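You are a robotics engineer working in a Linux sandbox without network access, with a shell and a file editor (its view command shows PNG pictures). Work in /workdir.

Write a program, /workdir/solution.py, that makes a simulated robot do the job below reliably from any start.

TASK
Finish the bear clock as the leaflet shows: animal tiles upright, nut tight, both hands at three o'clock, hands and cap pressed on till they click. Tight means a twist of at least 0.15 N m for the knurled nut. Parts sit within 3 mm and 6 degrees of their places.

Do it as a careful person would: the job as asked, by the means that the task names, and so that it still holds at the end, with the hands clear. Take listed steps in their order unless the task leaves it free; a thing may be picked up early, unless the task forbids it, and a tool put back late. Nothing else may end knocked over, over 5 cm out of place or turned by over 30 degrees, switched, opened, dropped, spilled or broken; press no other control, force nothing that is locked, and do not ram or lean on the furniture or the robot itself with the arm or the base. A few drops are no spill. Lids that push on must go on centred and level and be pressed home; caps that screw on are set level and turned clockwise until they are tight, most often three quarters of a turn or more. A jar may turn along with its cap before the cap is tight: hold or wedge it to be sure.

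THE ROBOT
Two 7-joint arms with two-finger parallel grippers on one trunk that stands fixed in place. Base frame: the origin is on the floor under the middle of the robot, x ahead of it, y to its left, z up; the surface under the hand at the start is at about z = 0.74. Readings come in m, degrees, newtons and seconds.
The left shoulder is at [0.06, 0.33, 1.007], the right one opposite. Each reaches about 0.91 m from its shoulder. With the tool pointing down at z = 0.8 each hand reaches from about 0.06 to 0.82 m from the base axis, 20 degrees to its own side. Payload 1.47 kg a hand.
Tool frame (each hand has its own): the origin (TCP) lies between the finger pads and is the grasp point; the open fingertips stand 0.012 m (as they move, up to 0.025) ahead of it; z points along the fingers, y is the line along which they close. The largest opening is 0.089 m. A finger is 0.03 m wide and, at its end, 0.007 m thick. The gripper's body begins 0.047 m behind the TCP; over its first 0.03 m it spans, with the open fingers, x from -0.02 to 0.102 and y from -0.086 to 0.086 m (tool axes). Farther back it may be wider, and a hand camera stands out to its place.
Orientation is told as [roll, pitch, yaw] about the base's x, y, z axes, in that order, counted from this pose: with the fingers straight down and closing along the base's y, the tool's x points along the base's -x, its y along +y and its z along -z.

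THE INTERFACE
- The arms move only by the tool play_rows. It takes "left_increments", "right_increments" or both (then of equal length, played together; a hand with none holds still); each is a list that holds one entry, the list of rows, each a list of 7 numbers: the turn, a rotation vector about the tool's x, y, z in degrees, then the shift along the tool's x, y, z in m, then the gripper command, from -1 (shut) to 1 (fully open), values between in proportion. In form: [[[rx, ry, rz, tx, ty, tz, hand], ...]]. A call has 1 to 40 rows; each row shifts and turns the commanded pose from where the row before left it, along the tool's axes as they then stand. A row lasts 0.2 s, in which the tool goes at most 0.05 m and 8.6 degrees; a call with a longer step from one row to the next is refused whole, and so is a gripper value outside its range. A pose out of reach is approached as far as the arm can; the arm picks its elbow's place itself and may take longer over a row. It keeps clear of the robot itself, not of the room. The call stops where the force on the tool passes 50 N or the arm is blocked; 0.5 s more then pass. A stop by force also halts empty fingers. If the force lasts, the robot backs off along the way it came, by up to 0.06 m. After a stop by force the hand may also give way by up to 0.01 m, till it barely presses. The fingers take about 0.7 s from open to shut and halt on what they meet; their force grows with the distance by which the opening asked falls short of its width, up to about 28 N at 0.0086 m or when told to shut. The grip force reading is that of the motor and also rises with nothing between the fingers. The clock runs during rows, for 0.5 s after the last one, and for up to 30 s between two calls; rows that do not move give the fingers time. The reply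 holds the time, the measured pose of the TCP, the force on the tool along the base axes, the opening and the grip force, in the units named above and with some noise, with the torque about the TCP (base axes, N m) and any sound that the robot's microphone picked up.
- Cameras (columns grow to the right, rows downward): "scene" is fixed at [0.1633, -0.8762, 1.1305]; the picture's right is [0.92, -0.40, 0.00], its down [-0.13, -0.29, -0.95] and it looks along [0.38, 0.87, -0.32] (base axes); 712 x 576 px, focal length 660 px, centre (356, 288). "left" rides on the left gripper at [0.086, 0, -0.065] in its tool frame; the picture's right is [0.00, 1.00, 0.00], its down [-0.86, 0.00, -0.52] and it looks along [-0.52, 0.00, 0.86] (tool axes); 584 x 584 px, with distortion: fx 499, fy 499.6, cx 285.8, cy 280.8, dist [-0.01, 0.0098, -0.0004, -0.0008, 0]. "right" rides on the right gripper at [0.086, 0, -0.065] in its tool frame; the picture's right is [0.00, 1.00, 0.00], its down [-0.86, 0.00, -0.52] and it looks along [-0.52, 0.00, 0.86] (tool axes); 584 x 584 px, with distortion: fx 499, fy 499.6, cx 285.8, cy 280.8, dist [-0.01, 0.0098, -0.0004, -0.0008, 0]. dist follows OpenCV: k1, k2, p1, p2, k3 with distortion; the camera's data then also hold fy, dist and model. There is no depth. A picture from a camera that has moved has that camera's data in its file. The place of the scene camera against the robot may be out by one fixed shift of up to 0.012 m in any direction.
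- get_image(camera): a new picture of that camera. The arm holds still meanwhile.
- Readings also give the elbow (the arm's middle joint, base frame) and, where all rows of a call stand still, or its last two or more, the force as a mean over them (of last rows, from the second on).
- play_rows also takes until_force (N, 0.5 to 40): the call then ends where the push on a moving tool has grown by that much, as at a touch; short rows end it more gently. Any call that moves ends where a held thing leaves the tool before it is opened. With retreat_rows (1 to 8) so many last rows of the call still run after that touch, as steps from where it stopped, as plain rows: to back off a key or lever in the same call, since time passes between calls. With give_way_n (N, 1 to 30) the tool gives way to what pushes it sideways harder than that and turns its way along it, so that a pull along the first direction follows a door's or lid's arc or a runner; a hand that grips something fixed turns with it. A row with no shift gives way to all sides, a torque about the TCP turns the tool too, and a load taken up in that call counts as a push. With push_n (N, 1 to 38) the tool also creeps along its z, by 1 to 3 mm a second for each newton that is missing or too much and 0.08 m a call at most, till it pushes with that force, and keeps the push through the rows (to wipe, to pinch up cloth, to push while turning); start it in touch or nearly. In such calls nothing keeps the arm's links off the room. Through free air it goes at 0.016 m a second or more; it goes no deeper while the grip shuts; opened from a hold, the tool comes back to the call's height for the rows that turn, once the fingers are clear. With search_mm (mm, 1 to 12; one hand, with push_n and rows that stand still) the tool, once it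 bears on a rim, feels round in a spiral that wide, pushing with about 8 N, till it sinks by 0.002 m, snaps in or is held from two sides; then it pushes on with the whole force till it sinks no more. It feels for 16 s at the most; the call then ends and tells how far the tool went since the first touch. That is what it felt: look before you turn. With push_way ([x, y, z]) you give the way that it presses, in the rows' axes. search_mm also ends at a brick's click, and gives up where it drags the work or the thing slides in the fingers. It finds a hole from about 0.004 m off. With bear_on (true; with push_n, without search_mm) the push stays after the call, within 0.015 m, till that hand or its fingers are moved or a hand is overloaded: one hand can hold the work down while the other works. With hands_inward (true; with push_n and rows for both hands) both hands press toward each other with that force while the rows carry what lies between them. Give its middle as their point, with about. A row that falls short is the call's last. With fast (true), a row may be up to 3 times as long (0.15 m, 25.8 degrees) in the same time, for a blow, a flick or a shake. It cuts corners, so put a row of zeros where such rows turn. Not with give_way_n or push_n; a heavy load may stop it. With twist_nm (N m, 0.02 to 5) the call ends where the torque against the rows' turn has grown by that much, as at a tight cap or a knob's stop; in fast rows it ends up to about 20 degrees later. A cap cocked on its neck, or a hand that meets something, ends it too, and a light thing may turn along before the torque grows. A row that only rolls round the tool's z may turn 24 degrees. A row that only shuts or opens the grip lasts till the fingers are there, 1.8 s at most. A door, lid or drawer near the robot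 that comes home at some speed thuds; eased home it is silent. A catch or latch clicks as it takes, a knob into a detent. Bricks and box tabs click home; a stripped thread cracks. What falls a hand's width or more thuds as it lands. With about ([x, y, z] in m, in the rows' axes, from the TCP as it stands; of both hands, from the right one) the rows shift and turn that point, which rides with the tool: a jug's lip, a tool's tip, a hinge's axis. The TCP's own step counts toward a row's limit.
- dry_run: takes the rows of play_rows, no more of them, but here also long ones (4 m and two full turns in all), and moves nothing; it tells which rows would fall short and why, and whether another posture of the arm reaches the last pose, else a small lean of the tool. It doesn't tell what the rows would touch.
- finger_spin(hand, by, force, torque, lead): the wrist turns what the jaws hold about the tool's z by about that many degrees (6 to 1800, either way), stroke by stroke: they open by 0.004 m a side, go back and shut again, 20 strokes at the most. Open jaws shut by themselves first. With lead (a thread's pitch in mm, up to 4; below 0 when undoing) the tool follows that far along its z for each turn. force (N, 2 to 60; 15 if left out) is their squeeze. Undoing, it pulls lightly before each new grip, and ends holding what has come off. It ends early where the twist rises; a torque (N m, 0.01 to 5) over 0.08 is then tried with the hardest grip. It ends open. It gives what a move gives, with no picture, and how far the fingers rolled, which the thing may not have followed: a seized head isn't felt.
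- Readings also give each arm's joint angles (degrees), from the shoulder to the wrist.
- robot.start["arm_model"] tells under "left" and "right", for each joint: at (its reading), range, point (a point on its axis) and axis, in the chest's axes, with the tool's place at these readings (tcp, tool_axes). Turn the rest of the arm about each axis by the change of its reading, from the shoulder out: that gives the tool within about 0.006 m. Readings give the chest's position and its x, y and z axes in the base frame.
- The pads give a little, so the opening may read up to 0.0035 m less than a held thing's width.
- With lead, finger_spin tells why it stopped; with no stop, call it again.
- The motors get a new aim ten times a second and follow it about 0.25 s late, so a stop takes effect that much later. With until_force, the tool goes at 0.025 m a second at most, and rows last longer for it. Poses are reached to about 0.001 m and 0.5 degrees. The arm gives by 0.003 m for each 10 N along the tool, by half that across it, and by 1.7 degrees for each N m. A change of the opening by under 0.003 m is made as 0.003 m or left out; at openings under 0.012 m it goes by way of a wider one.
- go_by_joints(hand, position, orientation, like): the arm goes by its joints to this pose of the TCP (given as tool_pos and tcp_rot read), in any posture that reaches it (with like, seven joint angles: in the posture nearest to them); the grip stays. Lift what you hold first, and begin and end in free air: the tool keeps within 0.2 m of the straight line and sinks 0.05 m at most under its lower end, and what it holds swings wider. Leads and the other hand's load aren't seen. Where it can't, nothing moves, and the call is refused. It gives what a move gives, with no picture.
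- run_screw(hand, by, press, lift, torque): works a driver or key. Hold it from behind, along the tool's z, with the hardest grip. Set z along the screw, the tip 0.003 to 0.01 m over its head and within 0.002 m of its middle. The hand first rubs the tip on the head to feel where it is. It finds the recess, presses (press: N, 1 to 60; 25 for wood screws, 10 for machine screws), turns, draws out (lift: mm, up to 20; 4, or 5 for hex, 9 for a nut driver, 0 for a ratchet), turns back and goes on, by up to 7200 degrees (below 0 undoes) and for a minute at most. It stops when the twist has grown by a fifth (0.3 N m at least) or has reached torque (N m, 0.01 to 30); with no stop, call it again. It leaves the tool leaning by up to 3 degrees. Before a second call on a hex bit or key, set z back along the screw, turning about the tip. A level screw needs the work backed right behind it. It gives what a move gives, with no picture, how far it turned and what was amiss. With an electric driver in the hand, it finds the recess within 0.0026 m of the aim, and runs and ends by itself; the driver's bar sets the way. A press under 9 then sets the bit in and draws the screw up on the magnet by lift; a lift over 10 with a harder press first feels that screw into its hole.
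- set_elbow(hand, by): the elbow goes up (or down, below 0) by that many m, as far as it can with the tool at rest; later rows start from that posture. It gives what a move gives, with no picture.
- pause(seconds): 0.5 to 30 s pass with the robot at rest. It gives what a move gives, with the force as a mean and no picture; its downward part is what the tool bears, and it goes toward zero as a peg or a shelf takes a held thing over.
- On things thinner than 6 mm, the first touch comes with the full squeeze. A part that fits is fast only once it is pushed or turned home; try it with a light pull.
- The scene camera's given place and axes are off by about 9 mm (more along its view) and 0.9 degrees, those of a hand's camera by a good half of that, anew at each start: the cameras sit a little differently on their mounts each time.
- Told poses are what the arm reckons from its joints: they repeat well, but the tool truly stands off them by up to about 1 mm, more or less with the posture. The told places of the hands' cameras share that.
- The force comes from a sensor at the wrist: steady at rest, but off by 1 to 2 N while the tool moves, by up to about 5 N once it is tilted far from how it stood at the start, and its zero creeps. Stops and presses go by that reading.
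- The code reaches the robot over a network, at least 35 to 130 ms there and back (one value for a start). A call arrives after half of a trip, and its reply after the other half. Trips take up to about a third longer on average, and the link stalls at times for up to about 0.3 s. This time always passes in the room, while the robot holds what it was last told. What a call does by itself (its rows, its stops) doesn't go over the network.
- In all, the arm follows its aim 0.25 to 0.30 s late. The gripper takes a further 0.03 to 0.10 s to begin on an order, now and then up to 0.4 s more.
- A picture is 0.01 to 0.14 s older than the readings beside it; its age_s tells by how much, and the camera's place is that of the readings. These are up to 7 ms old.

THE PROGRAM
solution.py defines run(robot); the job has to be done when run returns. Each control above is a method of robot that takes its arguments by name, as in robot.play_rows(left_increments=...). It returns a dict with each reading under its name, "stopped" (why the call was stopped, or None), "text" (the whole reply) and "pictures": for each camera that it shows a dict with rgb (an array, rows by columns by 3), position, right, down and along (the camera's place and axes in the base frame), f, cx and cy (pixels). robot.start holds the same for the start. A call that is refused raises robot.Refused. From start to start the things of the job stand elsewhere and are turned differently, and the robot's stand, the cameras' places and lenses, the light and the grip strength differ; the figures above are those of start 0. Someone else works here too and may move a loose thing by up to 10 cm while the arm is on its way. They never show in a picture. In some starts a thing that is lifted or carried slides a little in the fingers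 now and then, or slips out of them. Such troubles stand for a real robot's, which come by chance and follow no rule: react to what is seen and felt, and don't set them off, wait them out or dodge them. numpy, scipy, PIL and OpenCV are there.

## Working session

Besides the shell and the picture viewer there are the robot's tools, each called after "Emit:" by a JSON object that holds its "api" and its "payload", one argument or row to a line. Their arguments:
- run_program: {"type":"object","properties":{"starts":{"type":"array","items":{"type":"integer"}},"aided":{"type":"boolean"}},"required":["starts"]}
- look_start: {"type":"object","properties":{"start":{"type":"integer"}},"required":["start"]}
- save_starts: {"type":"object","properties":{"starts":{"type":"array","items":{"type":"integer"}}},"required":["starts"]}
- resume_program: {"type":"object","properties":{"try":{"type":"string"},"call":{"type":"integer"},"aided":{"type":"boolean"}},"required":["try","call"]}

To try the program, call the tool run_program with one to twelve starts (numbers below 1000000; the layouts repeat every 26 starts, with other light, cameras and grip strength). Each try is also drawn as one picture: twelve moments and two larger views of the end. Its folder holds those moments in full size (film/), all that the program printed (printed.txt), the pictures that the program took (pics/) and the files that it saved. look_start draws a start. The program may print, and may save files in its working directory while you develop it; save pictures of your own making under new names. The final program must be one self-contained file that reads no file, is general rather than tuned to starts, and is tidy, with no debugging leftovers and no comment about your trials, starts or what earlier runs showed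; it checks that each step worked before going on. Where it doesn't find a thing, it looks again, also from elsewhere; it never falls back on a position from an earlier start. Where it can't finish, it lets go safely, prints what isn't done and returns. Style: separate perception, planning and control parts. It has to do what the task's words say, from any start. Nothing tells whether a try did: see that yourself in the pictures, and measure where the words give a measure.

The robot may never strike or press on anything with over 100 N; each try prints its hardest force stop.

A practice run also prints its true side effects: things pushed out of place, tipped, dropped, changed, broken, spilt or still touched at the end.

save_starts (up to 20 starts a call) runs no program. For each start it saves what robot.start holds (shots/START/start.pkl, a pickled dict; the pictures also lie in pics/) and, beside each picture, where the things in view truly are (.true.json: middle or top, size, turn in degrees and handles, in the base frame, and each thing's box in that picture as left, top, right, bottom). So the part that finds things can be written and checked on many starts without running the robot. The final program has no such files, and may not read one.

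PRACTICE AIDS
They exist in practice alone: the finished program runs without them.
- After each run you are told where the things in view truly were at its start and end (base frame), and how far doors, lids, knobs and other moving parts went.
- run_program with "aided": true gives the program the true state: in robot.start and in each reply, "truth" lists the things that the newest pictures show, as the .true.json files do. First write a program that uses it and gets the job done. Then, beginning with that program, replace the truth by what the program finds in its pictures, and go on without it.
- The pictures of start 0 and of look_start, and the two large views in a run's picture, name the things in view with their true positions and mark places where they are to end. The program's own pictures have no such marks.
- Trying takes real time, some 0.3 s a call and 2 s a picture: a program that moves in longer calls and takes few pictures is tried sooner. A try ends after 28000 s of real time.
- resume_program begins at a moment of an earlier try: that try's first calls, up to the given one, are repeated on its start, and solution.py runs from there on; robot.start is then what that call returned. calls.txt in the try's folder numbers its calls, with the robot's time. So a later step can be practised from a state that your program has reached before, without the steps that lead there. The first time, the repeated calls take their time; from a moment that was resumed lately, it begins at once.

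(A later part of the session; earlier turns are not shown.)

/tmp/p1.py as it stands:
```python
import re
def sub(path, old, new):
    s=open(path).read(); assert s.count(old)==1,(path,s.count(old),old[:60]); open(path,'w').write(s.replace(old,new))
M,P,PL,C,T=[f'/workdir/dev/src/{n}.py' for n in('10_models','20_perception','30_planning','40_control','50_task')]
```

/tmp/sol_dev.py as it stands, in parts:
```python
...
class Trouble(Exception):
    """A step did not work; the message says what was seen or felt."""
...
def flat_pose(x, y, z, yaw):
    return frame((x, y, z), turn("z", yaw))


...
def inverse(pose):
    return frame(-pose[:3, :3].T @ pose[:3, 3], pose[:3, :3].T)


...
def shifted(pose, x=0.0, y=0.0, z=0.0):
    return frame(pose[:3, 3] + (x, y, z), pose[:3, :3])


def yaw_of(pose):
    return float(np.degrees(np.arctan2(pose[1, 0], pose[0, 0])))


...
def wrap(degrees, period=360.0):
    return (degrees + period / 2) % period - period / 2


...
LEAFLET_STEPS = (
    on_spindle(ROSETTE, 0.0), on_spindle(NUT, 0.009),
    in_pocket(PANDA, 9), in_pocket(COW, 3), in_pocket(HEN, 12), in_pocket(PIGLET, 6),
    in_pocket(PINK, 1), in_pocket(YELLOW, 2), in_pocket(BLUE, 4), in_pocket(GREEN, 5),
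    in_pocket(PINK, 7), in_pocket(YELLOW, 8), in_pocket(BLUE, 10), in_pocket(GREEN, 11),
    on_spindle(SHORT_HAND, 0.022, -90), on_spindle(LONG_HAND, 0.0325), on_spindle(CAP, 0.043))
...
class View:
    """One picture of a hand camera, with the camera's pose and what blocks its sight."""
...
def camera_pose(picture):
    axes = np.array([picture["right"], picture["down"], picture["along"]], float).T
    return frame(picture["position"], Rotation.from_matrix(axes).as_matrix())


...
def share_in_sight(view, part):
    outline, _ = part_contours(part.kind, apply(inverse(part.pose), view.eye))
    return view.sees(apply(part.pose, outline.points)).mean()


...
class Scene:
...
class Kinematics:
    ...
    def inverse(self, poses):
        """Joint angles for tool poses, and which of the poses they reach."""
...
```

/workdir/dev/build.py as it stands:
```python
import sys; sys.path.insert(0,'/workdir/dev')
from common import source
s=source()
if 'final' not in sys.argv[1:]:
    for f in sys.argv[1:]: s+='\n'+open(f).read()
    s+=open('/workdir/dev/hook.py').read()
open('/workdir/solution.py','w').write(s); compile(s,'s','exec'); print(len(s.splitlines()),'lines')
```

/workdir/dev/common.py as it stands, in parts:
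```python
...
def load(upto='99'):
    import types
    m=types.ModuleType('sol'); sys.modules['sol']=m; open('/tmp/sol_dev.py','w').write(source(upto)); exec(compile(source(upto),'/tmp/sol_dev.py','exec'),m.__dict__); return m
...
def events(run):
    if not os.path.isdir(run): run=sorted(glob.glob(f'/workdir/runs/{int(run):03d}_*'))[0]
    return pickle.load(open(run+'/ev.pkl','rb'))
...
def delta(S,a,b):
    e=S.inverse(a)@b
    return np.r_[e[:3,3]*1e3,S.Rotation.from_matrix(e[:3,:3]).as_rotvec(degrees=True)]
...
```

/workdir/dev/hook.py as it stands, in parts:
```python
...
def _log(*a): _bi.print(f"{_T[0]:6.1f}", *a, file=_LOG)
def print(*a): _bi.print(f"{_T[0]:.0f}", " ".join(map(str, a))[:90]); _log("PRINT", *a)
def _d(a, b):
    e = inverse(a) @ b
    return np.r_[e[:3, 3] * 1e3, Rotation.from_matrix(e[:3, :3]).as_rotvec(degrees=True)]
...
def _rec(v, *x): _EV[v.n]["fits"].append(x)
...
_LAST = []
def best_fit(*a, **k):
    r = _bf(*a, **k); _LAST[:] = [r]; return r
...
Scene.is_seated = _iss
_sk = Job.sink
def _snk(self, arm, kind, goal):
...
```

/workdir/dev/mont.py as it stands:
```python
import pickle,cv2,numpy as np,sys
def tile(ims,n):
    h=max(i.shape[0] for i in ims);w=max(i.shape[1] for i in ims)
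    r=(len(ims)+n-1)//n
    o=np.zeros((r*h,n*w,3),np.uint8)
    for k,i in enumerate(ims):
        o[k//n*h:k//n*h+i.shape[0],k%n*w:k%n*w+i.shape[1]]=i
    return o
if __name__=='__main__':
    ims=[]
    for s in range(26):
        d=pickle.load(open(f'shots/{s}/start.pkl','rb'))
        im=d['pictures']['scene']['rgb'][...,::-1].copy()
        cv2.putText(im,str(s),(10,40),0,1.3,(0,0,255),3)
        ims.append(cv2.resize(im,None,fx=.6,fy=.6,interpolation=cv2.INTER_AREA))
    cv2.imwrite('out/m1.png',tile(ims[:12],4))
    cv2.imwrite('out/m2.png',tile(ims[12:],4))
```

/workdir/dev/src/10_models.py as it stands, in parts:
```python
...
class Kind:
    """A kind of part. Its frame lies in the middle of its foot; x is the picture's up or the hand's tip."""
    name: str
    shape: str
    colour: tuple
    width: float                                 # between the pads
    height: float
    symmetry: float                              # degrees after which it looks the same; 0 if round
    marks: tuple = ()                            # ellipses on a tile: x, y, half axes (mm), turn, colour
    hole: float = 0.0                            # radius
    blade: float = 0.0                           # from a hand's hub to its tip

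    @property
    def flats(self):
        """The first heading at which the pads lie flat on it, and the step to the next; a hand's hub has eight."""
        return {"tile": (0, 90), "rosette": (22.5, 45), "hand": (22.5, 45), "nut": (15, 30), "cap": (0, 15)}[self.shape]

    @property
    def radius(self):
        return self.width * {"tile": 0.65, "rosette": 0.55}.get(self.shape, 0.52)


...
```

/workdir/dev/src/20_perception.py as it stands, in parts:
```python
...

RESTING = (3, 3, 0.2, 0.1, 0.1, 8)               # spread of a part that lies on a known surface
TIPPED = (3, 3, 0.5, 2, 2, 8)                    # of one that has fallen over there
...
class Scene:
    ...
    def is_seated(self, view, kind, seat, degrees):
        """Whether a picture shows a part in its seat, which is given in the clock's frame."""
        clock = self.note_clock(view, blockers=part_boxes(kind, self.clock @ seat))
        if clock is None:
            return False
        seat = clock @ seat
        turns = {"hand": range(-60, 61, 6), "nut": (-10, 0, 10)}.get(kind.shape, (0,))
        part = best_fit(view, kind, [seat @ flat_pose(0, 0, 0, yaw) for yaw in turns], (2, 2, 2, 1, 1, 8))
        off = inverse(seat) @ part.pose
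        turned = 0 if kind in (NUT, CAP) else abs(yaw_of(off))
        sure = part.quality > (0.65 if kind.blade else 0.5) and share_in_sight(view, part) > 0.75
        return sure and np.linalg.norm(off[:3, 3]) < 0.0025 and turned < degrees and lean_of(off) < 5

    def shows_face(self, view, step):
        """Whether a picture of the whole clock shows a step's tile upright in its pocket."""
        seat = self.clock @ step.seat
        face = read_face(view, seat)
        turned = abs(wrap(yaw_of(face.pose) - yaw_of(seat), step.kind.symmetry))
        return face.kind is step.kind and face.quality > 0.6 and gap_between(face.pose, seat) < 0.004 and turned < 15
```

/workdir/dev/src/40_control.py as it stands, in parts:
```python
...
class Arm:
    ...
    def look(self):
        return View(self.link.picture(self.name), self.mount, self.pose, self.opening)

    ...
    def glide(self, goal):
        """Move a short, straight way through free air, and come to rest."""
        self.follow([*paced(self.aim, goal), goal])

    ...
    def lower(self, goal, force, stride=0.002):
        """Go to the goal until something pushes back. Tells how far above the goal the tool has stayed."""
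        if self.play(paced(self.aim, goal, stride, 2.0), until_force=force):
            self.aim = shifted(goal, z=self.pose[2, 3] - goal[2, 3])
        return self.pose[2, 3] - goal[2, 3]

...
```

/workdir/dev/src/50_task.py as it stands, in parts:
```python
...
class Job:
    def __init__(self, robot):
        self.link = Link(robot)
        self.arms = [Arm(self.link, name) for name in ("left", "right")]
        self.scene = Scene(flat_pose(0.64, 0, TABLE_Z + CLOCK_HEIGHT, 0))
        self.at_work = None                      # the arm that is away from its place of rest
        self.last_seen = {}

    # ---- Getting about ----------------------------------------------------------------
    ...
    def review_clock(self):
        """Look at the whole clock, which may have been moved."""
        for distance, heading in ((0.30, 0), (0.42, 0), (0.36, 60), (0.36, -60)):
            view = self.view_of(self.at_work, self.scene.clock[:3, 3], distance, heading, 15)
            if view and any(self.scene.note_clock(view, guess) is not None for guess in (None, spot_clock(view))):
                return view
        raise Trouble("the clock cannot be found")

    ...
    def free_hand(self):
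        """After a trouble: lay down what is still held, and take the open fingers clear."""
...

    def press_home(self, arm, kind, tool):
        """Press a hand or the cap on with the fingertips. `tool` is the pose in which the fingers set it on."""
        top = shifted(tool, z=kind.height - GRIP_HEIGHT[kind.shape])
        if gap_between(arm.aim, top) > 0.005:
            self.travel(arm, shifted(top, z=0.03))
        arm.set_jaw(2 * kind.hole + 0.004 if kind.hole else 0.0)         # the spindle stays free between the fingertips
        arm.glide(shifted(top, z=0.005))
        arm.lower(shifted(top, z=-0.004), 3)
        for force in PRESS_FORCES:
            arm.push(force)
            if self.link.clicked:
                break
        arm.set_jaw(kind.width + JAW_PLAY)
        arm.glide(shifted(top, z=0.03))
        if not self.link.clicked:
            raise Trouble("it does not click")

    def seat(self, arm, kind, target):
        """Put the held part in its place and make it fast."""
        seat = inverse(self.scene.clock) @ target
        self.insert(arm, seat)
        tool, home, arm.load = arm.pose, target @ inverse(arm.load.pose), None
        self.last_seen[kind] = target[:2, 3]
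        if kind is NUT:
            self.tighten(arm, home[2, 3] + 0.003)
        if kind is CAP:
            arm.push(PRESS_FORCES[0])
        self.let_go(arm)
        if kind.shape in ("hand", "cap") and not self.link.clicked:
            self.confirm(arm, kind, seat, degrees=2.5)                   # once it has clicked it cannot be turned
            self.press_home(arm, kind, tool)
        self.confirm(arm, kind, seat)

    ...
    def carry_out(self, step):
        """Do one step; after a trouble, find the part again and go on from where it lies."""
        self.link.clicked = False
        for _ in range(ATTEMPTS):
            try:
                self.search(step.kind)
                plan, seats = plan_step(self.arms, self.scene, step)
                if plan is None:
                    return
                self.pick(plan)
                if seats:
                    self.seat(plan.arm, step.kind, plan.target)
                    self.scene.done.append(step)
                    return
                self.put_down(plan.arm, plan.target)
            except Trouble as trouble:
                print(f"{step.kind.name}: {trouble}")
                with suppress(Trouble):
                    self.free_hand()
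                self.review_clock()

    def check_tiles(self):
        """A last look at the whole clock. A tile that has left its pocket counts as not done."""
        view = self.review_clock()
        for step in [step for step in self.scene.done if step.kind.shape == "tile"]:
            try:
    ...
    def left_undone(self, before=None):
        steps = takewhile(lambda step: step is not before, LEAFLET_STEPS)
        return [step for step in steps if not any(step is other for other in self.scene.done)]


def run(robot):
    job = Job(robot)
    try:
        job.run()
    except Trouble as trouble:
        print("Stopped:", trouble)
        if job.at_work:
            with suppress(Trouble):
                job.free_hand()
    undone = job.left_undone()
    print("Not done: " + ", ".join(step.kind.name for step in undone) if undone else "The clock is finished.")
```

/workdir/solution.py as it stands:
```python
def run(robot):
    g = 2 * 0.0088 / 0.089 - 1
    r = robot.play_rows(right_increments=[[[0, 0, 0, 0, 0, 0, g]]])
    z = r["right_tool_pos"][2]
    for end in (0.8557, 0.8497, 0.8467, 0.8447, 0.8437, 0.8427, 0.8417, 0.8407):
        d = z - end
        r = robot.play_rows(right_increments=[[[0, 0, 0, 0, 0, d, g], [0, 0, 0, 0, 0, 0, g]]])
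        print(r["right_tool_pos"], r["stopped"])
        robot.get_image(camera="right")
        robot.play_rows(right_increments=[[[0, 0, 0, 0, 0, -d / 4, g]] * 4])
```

View /workdir/out/a.png

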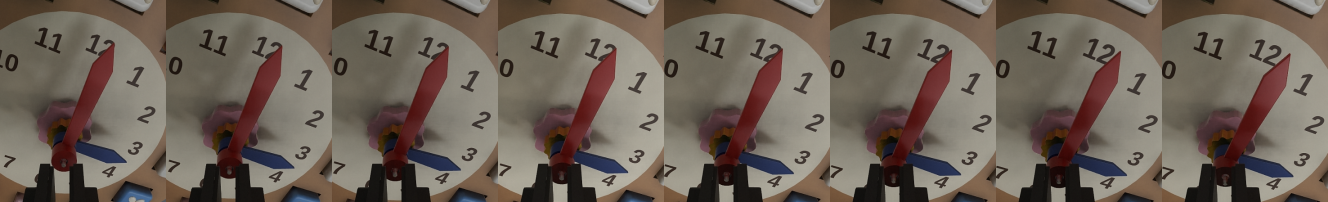

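```bash
cd /workdir; cat > /tmp/e6.py <<'EOF'
exec(open('/tmp/p1.py').read())
sub(M,'''    @property
    def radius(self):''','''    @property
    def clicks(self):
        return self.shape in ("hand", "cap")

    @property
    def radius(self):''')
sub(P,'''        turns = {"hand": range(-60, 61, 6), "nut": (-10, 0, 10)}.get(kind.shape, (0,))
        part = best_fit(view, kind, [seat @ flat_pose(0, 0, 0, yaw) for yaw in turns], (2, 2, 2, 1, 1, 8))
        off = inverse(seat) @ part.pose
''','''        part = fit_in_seat(view, kind, seat)
        off = inverse(seat) @ part.pose
''')
sub(P,'''    def shows_face(self, view, step):''','''    def has_turned(self, view, kind, seat):
        """Whether a picture shows a hand's blade pointing off its way. The fingertips may hide the hub."""
        seat = self.clock @ seat
        part = fit_in_seat(view, kind, seat)
        return part.quality > 0.6 and share_in_sight(view, part) > 0.6 and abs(yaw_of(inverse(seat) @ part.pose)) > 4

    def shows_face(self, view, step):''')
sub(P,'''RESTING = (3, 3''','''def fit_in_seat(view, kind, seat):
    turns = {"hand": range(-90, 91, 6), "nut": (-10, 0, 10)}.get(kind.shape, (0,))
    return best_fit(view, kind, [seat @ flat_pose(0, 0, 0, yaw) for yaw in turns], (2, 2, 2, 1, 1, 8))


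RESTING = (3, 3''')
sub(T,'''    def press_home(self, arm, kind, tool):''','''    def press_home(self, arm, kind, seat, tool):''')
sub(T,'''        arm.glide(shifted(top, z=0.005))
        arm.lower(shifted(top, z=-0.004), 3)
''','''        arm.glide(shifted(top, z=0.014))
        arm.lower(shifted(top, z=-0.004), 3)
        if kind.blade and self.scene.has_turned(arm.look(), kind, seat):
            raise Trouble("it has turned on the spindle")
''')
sub(T,'''        if kind.shape in ("hand", "cap") and not self.link.clicked:''','''        if kind.clicks and not self.link.clicked:''')
sub(T,'''self.press_home(arm, kind, tool)''','''self.press_home(arm, kind, seat, tool)''')
sub(T,'''                    self.free_hand()
                self.review_clock()
''','''                    self.free_hand()
                self.review_clock()
                if step.kind.clicks and self.link.clicked:               # it is fast and must not be forced
                    self.scene.done.append(step)
                    self.awry.append(step)
                    return
''')
sub(T,'''        self.last_seen = {}
''','''        self.last_seen = {}                      # where to look first for each kind of part
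        self.awry = []                           # steps whose part has clicked on but is not seen to sit well
''')
sub(T,'''    undone = job.left_undone()
''','''    undone = job.awry + job.left_undone()
''')
s=open('/workdir/dev/hook.py').read()
s=s.replace('_sk = Job.sink','''_ht = Scene.has_turned
def _htt(self, v, kind, seat):
    r = _ht(self, v, kind, seat); p = _LAST[0]; _rec(v, "part", kind.name, p.pose, p.quality)
    _log("   TURNED", r, kind.name, _d(self.clock @ seat, p.pose), round(p.quality, 2), round(share_in_sight(v, p), 2), "heading", round(wrap(yaw_of(p.pose) - yaw_of(v.tool) - 180))); return r
Scene.has_turned = _htt
_sk = Job.sink''')
open('/workdir/dev/hook.py','w').write(s)
EOF
python /tmp/e6.py; cat > dev/t34.py <<'EOF'
from common import *
S=load('30'); D=events('runs/027_start1021'); e=D['ev'][-1]
sc=S.Scene(e['clock'],e['clock'][:2,3],e['leaflet'],[],list(S.LEAFLET_STEPS[:15])); st=S.LEAFLET_STEPS[15]
for f in [sorted(glob.glob(f'runs/{r}_start1021/pics/*right.png'))[-1] for r in('028','029','030','032','033')]:
    p=json.load(open(f[:-4]+'.json')); p['rgb']=cv2.imread(f)[...,::-1]
    tool=S.camera_pose(p)@S.inverse(S.inverse(e['tool'])@S.camera_pose(e['pic']))
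    v=S.View(p,D['mounts']['right'],tool,.0085); t=time.time(); r=S.fit_in_seat(v,st.kind,sc.clock@st.seat)
    print(f,sc.has_turned(v,st.kind,st.seat),delta(S,sc.clock@st.seat,r.pose),round(r.quality,2),round(S.share_in_sight(v,r),2),round(time.time()-t,1))
EOF
OMP_NUM_THREADS=1 python dev/t34.py; python dev/build.py final; awk 'length>120{print FNR": "length": "$0}' solution.py
```

```text
runs/028_start1021/pics/399_right.png True [ -0.74   0.11  -1.64   0.83   0.84 -18.1 ] 0.67 0.69 0.4
runs/029_start1021/pics/398_right.png True [  1.7    0.94   2.47  -1.35  -1.39 -17.56] 0.81 0.69 0.4
runs/030_start1021/pics/397_right.png True [  0.69   0.53   2.17  -0.08   0.28 -16.59] 0.81 0.74 0.5
runs/032_start1021/pics/411_right.png False [ 1.46  0.73  2.21 -0.18 -0.61  0.14] 0.87 0.69 0.4
runs/033_start1021/pics/419_right.png False [ 1.12  0.83  0.94 -0.37 -0.94 -1.55] 0.87 0.73 0.5
1948 lines
```

```bash
cd /workdir && ls && ls dev dev/src && wc -l solution.py && ls runs 2>/dev/null | tail -5; cat dev/x3.py | head -80
```

```text
dev
out
pics
runs
shots
solution.py
start0
dev:
build.py
cam.py
common.py
e1.py
e2.py
e3.py
e4.py
e5.py
e6.py
ends.py
final_1.py
h.py
hook.py
kin0.py
leaf.py
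lib0.py
lint.py
m.py
model0.py
mont.py
pv.py
show.py
src
src_bak1
src_bak2
src_bak3
src_bak4
src_bak5
src_bak6
stats.py
t1.py
t10.py
t11.py
t12.py
t13.py
t14.py
t15.py
t16.py
t17.py
t18.py
t19.py
t2.py
t20.py
t21.py
t22.py
t23.py
t24.py
t25.py
t26.py
t27.py
t28.py
t29.py
t2b.py
t3.py
t30.py
t31.py
t32.py
t33.py
t34.py
t4.py
t5.py
t6.py
t7.py
t8.py
t9.py
v.py
x1.py
x2.py
x3.py
x4.py
x5.py

dev/src:
00_head.py
10_models.py
20_perception.py
30_planning.py
40_control.py
50_task.py
1948 solution.py
029_start1021
030_start1021
031_start1021
032_start1021
033_start1021
LEAFLET_STEPS = LEAFLET_STEPS[-3:]
```

```bash
cd /workdir && cat dev/src/50_task.py
```

```text
# ======================================================================================
# Control: the job
# ======================================================================================

TIGHT_TWIST = 0.25                               # N m; the task asks for 0.15
THREAD_PITCH = 1.25                              # mm
ATTEMPTS = 10                                    # grasps for one step
ROUNDS = 2                                       # times through the steps that are left
PRESS_FORCES = (18, 26, 32, 38)

# How far above its seat a part may come to rest before it is screwed or pressed home.
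SLACK = {"tile": 0.0025, "rosette": 0.003, "nut": 0.008, "hand": 0.004, "cap": 0.003}


class Job:
    def __init__(self, robot):
        self.link = Link(robot)
        self.arms = [Arm(self.link, name) for name in ("left", "right")]
        self.scene = Scene(flat_pose(0.64, 0, TABLE_Z + CLOCK_HEIGHT, 0))
        self.at_work = None                      # the arm that is away from its place of rest
        self.last_seen = {}                      # where to look first for each kind of part
        self.awry = []                           # steps whose part has clicked on but is not seen to sit well

    # ---- Getting about ----------------------------------------------------------------

    def travel(self, arm, goal, load=()):
        if self.at_work not in (None, arm):
            self.travel(self.at_work, self.at_work.rest)
        self.at_work = arm
        obstacles = [*self.scene.obstacles(), arm.keep_out]
        route = plan_route(arm.chain, arm.aim, goal, max(arm.opening, arm.jaw), obstacles, load)
        if route is None:
            raise Trouble(f"there is no clear way for the {arm.name} arm")
        for posture in route:
            arm.swing(posture)

    def view_of(self, arm, target, distance, heading=0, tilt=28):
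        """A picture of the target, or None where the arm cannot get to a place to look from."""
        pose = plan_viewpoint(arm.chain, [*self.scene.obstacles(), arm.keep_out], target, distance, heading, tilt)
        if pose is None:
            return None
        try:
            arm.set_jaw(FULL_OPENING)
            self.travel(arm, pose)
        except Trouble as trouble:
            print(f"A view is left out: {trouble}")
            return None
        return arm.look()

    # ---- Finding things ---------------------------------------------------------------

    def calibrate_camera(self, arm):
        """Find the clock and how this arm's camera sits, from views all round. Returns these views."""
        views, shots = [], []
        for distance, heading, tilt in ((0.42, 0, 28), (0.30, 115, 5), (0.28, 0, 10), (0.30, -115, 5),
                                        (0.36, -50, 20), (0.36, 50, 20), (0.45, 0, 10)):
            view = self.view_of(arm, self.scene.clock[:3, 3], distance, heading, tilt)
            rough = spot_clock(view) if view else None
            clock = None if rough is None else fit_clock(view, rough, [], rough=True)
            if clock is None:
                continue
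            views.append(view)
            shots.append((view.told, inverse(view.pose) @ clock))
            self.scene.clock = flat_pose(*clock[:2, 3], TABLE_Z + CLOCK_HEIGHT, yaw_of(clock))
            if len(shots) >= 4:
                mount, clock, error = calibrate(shots)
                if error < 0.0012:
                    arm.mount, self.scene.clock, self.scene.middle = mount, clock, clock[:2, 3]
                    for view in views:
                        view.pose = view.told @ mount
                    return views
                del shots[0]
        raise Trouble(f"the {arm.name} camera did not find the clock")

    def survey(self, arm):
        """Views over the arm's side of the table."""
        side = np.sign(arm.rest[1, 3])
        spots = self.scene.middle + [(-0.17, 0.16 * side), (0.14, 0.32 * side), (-0.10, 0.38 * side)]
        views = [self.view_of(arm, at_height(spot, TABLE_Z), 0.36) for spot in spots]
        return [view for view in views if view]

    def prepare(self):
        of_clock, of_table = [], []
        for arm in self.arms:
            arm.go_to_rest()
        for arm in self.arms[::-1]:
            of_clock += self.calibrate_camera(arm)
            of_table += self.survey(arm)
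        self.scene.leaflet = find_leaflet(of_clock + of_table, self.scene.clock)
        for view in of_table:
            self.scene.note_parts(view)

    def review_clock(self):
        """Look at the whole clock, which may have been moved."""
        for distance, heading in ((0.30, 0), (0.42, 0), (0.36, 60), (0.36, -60)):
            view = self.view_of(self.at_work, self.scene.clock[:3, 3], distance, heading, 15)
            if view and any(self.scene.note_clock(view, guess) is not None for guess in (None, spot_clock(view))):
                return view
        raise Trouble("the clock cannot be found")

    def search(self, kind):
        """Look for a missing part: first where one was last, then on the clock and over the whole table."""
        scene = self.scene
        last = self.last_seen.get(kind, scene.middle - (0.2, 0))
        near = [(spot, 0.24, heading) for spot in (last, scene.clock[:2, 3]) for heading in (0, 80, -80)]
        sweep = scene.middle + list(product((-0.27, -0.05, 0.2), (-0.42, -0.21, 0, 0.21, 0.45)))
        far = [(spot, 0.34, 0) for spot in sorted(sweep, key=lambda spot: np.linalg.norm(spot - last))]
        for spot, distance, heading in [*near[:3], *far[:4], *near[3:], *far[4:]]:
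            if scene.lacking(kind) <= 0:
                return
            arm = self.at_work if abs(spot[1]) < 0.15 else self.arms[int(spot[1] < 0)]
            view = self.view_of(arm, at_height(spot, scene.surface_at(spot)), distance, heading, 15)
            if view:
                scene.note_parts(view)
                self.inspect(arm, scene.suspect(view, kind, spot))

    def inspect(self, arm, suspect):
        """Tell how a suspected part lies, from close views on three sides."""
        if suspect:
            views = [self.view_of(arm, middle_of(suspect), 0.2, heading, 15) for heading in (-70, 0, 70)]
            self.scene.note_stray([view for view in views if view], suspect)

    # ---- Handling a part --------------------------------------------------------------

    def pick(self, plan):
        """Close the fingers on a loose part, after a last look at it from above."""
        arm, kind, scene = plan.arm, plan.part.kind, self.scene
        self.last_seen[kind] = plan.part.pose[:2, 3]
        opening = jaw_opening(kind, plan.grasp)
        arm.set_jaw(opening)
        self.travel(arm, shifted(plan.part.pose @ plan.grasp, z=HOVER))
        pose = scene.claim(arm.look(), plan.part)
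        grasp = pose @ plan.grasp
        scene.tried.append(grasp)
        arm.glide(shifted(grasp, z=0.018))
        if arm.lower(grasp, 5, stride=0.005) > 0.002:
            raise Trouble("the fingers did not get down to it")
        arm.set_jaw(0)
        if not kind.width - 0.0035 < arm.opening < opening - JAW_PLAY + 0.002:
            raise Trouble(f"the fingers closed to {arm.opening / MM:.0f} mm")
        scene.tried.pop()
        arm.load = Sighting(kind, centred_between_pads(kind, inverse(arm.pose) @ pose, arm.opening), 1.0)

    def carry(self, arm, goal):
        """Bring the held part to a pose."""
        kind, held, _ = arm.load
        goal, load = goal @ inverse(held), load_points(kind, held)
        way = plan_carry(arm.chain, arm.aim, goal, arm.opening, [*self.scene.obstacles(), arm.keep_out], load)
        if way:
            arm.follow(way)
        else:
            arm.rise(0.06)
            self.travel(arm, goal, load)

    def check_load(self, arm):
        """A picture, from which the part's place in the fingers is brought up to date."""
        view = arm.look()
        part = fit_held(view, arm.load.kind, arm.load.pose)
        if part.quality < 0.4:
            raise Trouble("it is not seen in the fingers")
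        arm.load = part
        return view

    def let_go(self, arm):
        arm.load = None
        arm.set_jaw(min(arm.opening + JAW_PLAY, FULL_OPENING))
        arm.rise(HOVER)

    def put_down(self, arm, target):
        """Lay the held part on the table."""
        kind = arm.load.kind
        self.last_seen[kind] = target[:2, 3]
        self.carry(arm, shifted(target, z=0.02))
        with suppress(Trouble):
            self.check_load(arm)
        arm.lower(shifted(target, z=-0.002) @ inverse(arm.load.pose), 3)
        self.let_go(arm)

    def free_hand(self):
        """After a trouble: lay down what is still held, and take the open fingers clear."""
        arm = self.at_work
        if arm.load and arm.opening > 0.005:
            part = arm.pose @ arm.load.pose
            spot = free_spot(self.scene, arm.load.kind, (self.scene.clock[0, 3] - 0.2, part[1, 3]))
            target = frame(spot, part[:3, :3]) if has_fallen_over(part) else flat_pose(*spot, yaw_of(part))
            with suppress(Trouble):
                return self.put_down(arm, resting(arm.load.kind, target, TABLE_Z))
        if arm.load:
            self.last_seen[arm.load.kind] = arm.pose[:2, 3]
        self.let_go(arm)

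    # ---- Putting a part in its place --------------------------------------------------

    def sink(self, arm, kind, goal):
        """Lower the held part, feeling its way where it bears on a step of the spindle. Tells whether it is down."""
        arm.lower(shifted(goal, z=-0.001), 4)
        for _ in range(0 if kind.shape == "tile" else 3):
            if arm.pose[2, 3] - goal[2, 3] > SLACK[kind.shape]:
                arm.push(6, search_mm=2)
        return arm.pose[2, 3] - goal[2, 3] <= SLACK[kind.shape]

    def insert(self, arm, seat):
        """Bring the held part into its seat, which is given in the clock's frame."""
        kind, grasped, _ = arm.load
        if self.scene.is_threaded(kind, arm.pose @ grasped):
            goal = self.scene.clock @ seat @ inverse(grasped)
            arm.glide(shifted(goal, z=arm.pose[2, 3] - goal[2, 3]))
            self.sink(arm, kind, goal)
            return
        entry = (0 if kind.shape == "tile" else SPINDLE_HEIGHT) - seat[2, 3]
        hover = entry + (0.014 if kind.shape == "tile" else 0.009)
        self.carry(arm, shifted(self.scene.clock @ seat, z=hover))
        for offset in ((0, 0), (0, 0), *circle(0.001, 6)):
            view = self.check_load(arm)
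            held = arm.load.pose
            slide = inverse(grasped) @ held
            if np.linalg.norm(slide[:3, 3]) > 0.0025 or lean_of(slide) > 6 or kind.blade and abs(yaw_of(slide)) > 15:
                raise Trouble("it has slid in the fingers")
            if self.scene.note_clock(view, blockers=part_boxes(kind, view.tool @ held)) is None:
                raise Trouble("the clock is not where it was")
            goal = shifted(self.scene.clock @ seat @ inverse(held), *offset)
            arm.glide(shifted(goal, z=entry + 0.003))
            if self.sink(arm, kind, goal):
                return
            arm.rise(goal[2, 3] + hover - arm.aim[2, 3])
        raise Trouble("it does not go into its place")

    def tighten(self, arm, lowest):
        """Screw the nut down. Each bout starts no lower than `lowest`, which keeps the fingertips off the rosette."""
        for _ in range(6):
            if arm.spin(1800, TIGHT_TWIST, THREAD_PITCH):
                return
            if arm.pose[2, 3] < lowest - MM:
                arm.rise(lowest - arm.pose[2, 3])
        raise Trouble("it does not get tight")

    def confirm(self, arm, kind, seat, degrees=5):
        """Make sure that a part sits in its seat, looking from elsewhere if the first picture leaves a doubt."""
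        self.last_seen[kind] = (self.scene.clock @ seat)[:2, 3]
        if self.scene.is_seated(arm.look(), kind, seat, degrees):
            return
        for heading in (0, 70):
            view = self.view_of(arm, (self.scene.clock @ seat)[:3, 3], 0.2, heading, 15)
            if view and self.scene.is_seated(view, kind, seat, degrees):
                return
        raise Trouble("it does not sit in its place")

    def press_home(self, arm, kind, seat, tool):
        """Press a hand or the cap on with the fingertips. `tool` is the pose in which the fingers set it on."""
        top = shifted(tool, z=kind.height - GRIP_HEIGHT[kind.shape])
        if gap_between(arm.aim, top) > 0.005:
            self.travel(arm, shifted(top, z=0.03))
        arm.set_jaw(2 * kind.hole + 0.004 if kind.hole else 0.0)         # the spindle stays free between the fingertips
        arm.glide(shifted(top, z=0.014))
        arm.lower(shifted(top, z=-0.004), 3)
        if kind.blade and self.scene.has_turned(arm.look(), kind, seat):
            raise Trouble("it has turned on the spindle")
        for force in PRESS_FORCES:
            arm.push(force)
            if self.link.clicked:
                break
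        arm.set_jaw(kind.width + JAW_PLAY)
        arm.glide(shifted(top, z=0.03))
        if not self.link.clicked:
            raise Trouble("it does not click")

    def seat(self, arm, kind, target):
        """Put the held part in its place and make it fast."""
        seat = inverse(self.scene.clock) @ target
        self.insert(arm, seat)
        tool, home, arm.load = arm.pose, target @ inverse(arm.load.pose), None
        self.last_seen[kind] = target[:2, 3]
        if kind is NUT:
            self.tighten(arm, home[2, 3] + 0.003)
        if kind is CAP:
            arm.push(PRESS_FORCES[0])
        self.let_go(arm)
        if kind.clicks and not self.link.clicked:
            self.confirm(arm, kind, seat, degrees=2.5)                   # once it has clicked it cannot be turned
            self.press_home(arm, kind, seat, tool)
        self.confirm(arm, kind, seat)

    # ---- The leaflet's steps ----------------------------------------------------------

    def carry_out(self, step):
        """Do one step; after a trouble, find the part again and go on from where it lies."""
        self.link.clicked = False
        for _ in range(ATTEMPTS):
            try:
                self.search(step.kind)
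                plan, seats = plan_step(self.arms, self.scene, step)
                if plan is None:
                    return
                self.pick(plan)
                if seats:
                    self.seat(plan.arm, step.kind, plan.target)
                    self.scene.done.append(step)
                    return
                self.put_down(plan.arm, plan.target)
            except Trouble as trouble:
                print(f"{step.kind.name}: {trouble}")
                with suppress(Trouble):
                    self.free_hand()
                self.review_clock()
                if step.kind.clicks and self.link.clicked:               # it is fast and must not be forced
                    self.scene.done.append(step)
                    self.awry.append(step)
                    return

    def check_tiles(self):
        """A last look at the whole clock. A tile that has left its pocket counts as not done."""
        view = self.review_clock()
        for step in [step for step in self.scene.done if step.kind.shape == "tile"]:
            try:
                if not self.scene.shows_face(view, step):
                    self.confirm(self.at_work, step.kind, step.seat)
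            except Trouble as trouble:
                print(f"{step.kind.name}: {trouble}")
                self.scene.done = [other for other in self.scene.done if other is not step]

    def run(self):
        self.prepare()
        for _ in range(ROUNDS):
            for step in self.left_undone():
                spindle_waits = any(earlier.kind.shape != "tile" for earlier in self.left_undone(before=step))
                if step.kind.shape == "tile" or not spindle_waits:
                    self.carry_out(step)
            self.check_tiles()
            if not self.left_undone():
                break
        self.travel(self.at_work, self.at_work.rest)

    def left_undone(self, before=None):
        steps = takewhile(lambda step: step is not before, LEAFLET_STEPS)
        return [step for step in steps if not any(step is other for other in self.scene.done)]


def run(robot):
    job = Job(robot)
    try:
        job.run()
    except Trouble as trouble:
        print("Stopped:", trouble)
        if job.at_work:
            with suppress(Trouble):
                job.free_hand()
    undone = job.awry + job.left_undone()
    print("Not done: " + ", ".join(step.kind.name for step in undone) if undone else "The clock is finished.")
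```

```bash
cd /workdir && grep -n "def has_turned" -A32 dev/src/20_perception.py; grep -n "def fit_in_seat" -A25 dev/src/20_perception.py; python dev/build.py dev/x3.py && tail -5 solution.py; grep -n TURNED -B10 -A6 dev/hook.py
```

```text
670:    def has_turned(self, view, kind, seat):
671-        """Whether a picture shows a hand's blade pointing off its way. The fingertips may hide the hub."""
672-        seat = self.clock @ seat
673-        part = fit_in_seat(view, kind, seat)
674-        return part.quality > 0.6 and share_in_sight(view, part) > 0.6 and abs(yaw_of(inverse(seat) @ part.pose)) > 4
675-
676-    def shows_face(self, view, step):
677-        """Whether a picture of the whole clock shows a step's tile upright in its pocket."""
678-        seat = self.clock @ step.seat
679-        face = read_face(view, seat)
680-        turned = abs(wrap(yaw_of(face.pose) - yaw_of(seat), step.kind.symmetry))
681-        return face.kind is step.kind and face.quality > 0.6 and gap_between(face.pose, seat) < 0.004 and turned < 15
682-
683-
375:def fit_in_seat(view, kind, seat):
376-    turns = {"hand": range(-90, 91, 6), "nut": (-10, 0, 10)}.get(kind.shape, (0,))
377-    return best_fit(view, kind, [seat @ flat_pose(0, 0, 0, yaw) for yaw in turns], (2, 2, 2, 1, 1, 8))
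378-
379-
380-RESTING = (3, 3, 0.2, 0.1, 0.1, 8)               # spread of a part that lies on a known surface
381-TIPPED = (3, 3, 0.5, 2, 2, 8)                    # of one that has fallen over there
382-ASLANT = (4, 4, 4, 8, 8, 8)                      # of one that may lie anyhow
383-NEARBY = ((0, 0), *circle(0.0025, 6))            # shifts that allow for the two arms' seeing things a little apart
384-
385-
386-def peaks_of(image, size, least):
387-    smooth = cv2.GaussianBlur(cv2.blur(image, (size, size)), None, 2)
388-    spots = np.argwhere((smooth >= cv2.dilate(smooth, np.ones((size, size)))) & (smooth > least))
389-    kept = []
390-    for spot in spots:
391-        if all(np.linalg.norm(spot - other) > size for other in kept):
392-            kept.append(spot)
393-    return [tuple(spot) for spot in kept]
394-
395-
396-def find_parts(view, xs, ys, free):
397-    """All parts that lie on the table within the ranges xs, ys. `free` tells which points show bare table."""
398-    cell = 0.0015
399-    points = at_height(grid(np.arange(*xs, cell), np.arange(*ys, cell)), TABLE_Z + 0.009)
400-    seen = view.sees(points) & free(points)
2059 lines
        _run(robot)
    except Exception:
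        _log(_tb.format_exc()); _bi.print(_tb.format_exc()[-150:])
    _pk.dump(dict(ev=_EV, mounts={a.name: a.mount for a in _JOB[0].arms}), open("ev.pkl", "wb"))
    _bi.print("sim time", _T[0], "calls", _N[0])
82-def _iss(self, v, kind, seat, degrees):
83-    _LAST.clear(); r = _is(self, v, kind, seat, degrees)
84-    if _LAST:
85-        _rec(v, "part", kind.name, _LAST[0].pose, _LAST[0].quality)
86-        _log("   SEATED", r, kind.name, _d(self.clock @ seat, _LAST[0].pose), round(_LAST[0].quality, 2))
87-    return r
88-Scene.is_seated = _iss
89-_ht = Scene.has_turned
90-def _htt(self, v, kind, seat):
91-    r = _ht(self, v, kind, seat); p = _LAST[0]; _rec(v, "part", kind.name, p.pose, p.quality)
92:    _log("   TURNED", r, kind.name, _d(self.clock @ seat, p.pose), round(p.quality, 2), round(share_in_sight(v, p), 2), "heading", round(wrap(yaw_of(p.pose) - yaw_of(v.tool) - 180))); return r
93-Scene.has_turned = _htt
94-_sk = Job.sink
95-def _snk(self, arm, kind, goal):
96-    r = _sk(self, arm, kind, goal); _log("   SUNK", r, kind.name, _d(goal, arm.pose)); return r
97-Job.sink = _snk
98-_JOB = []
```

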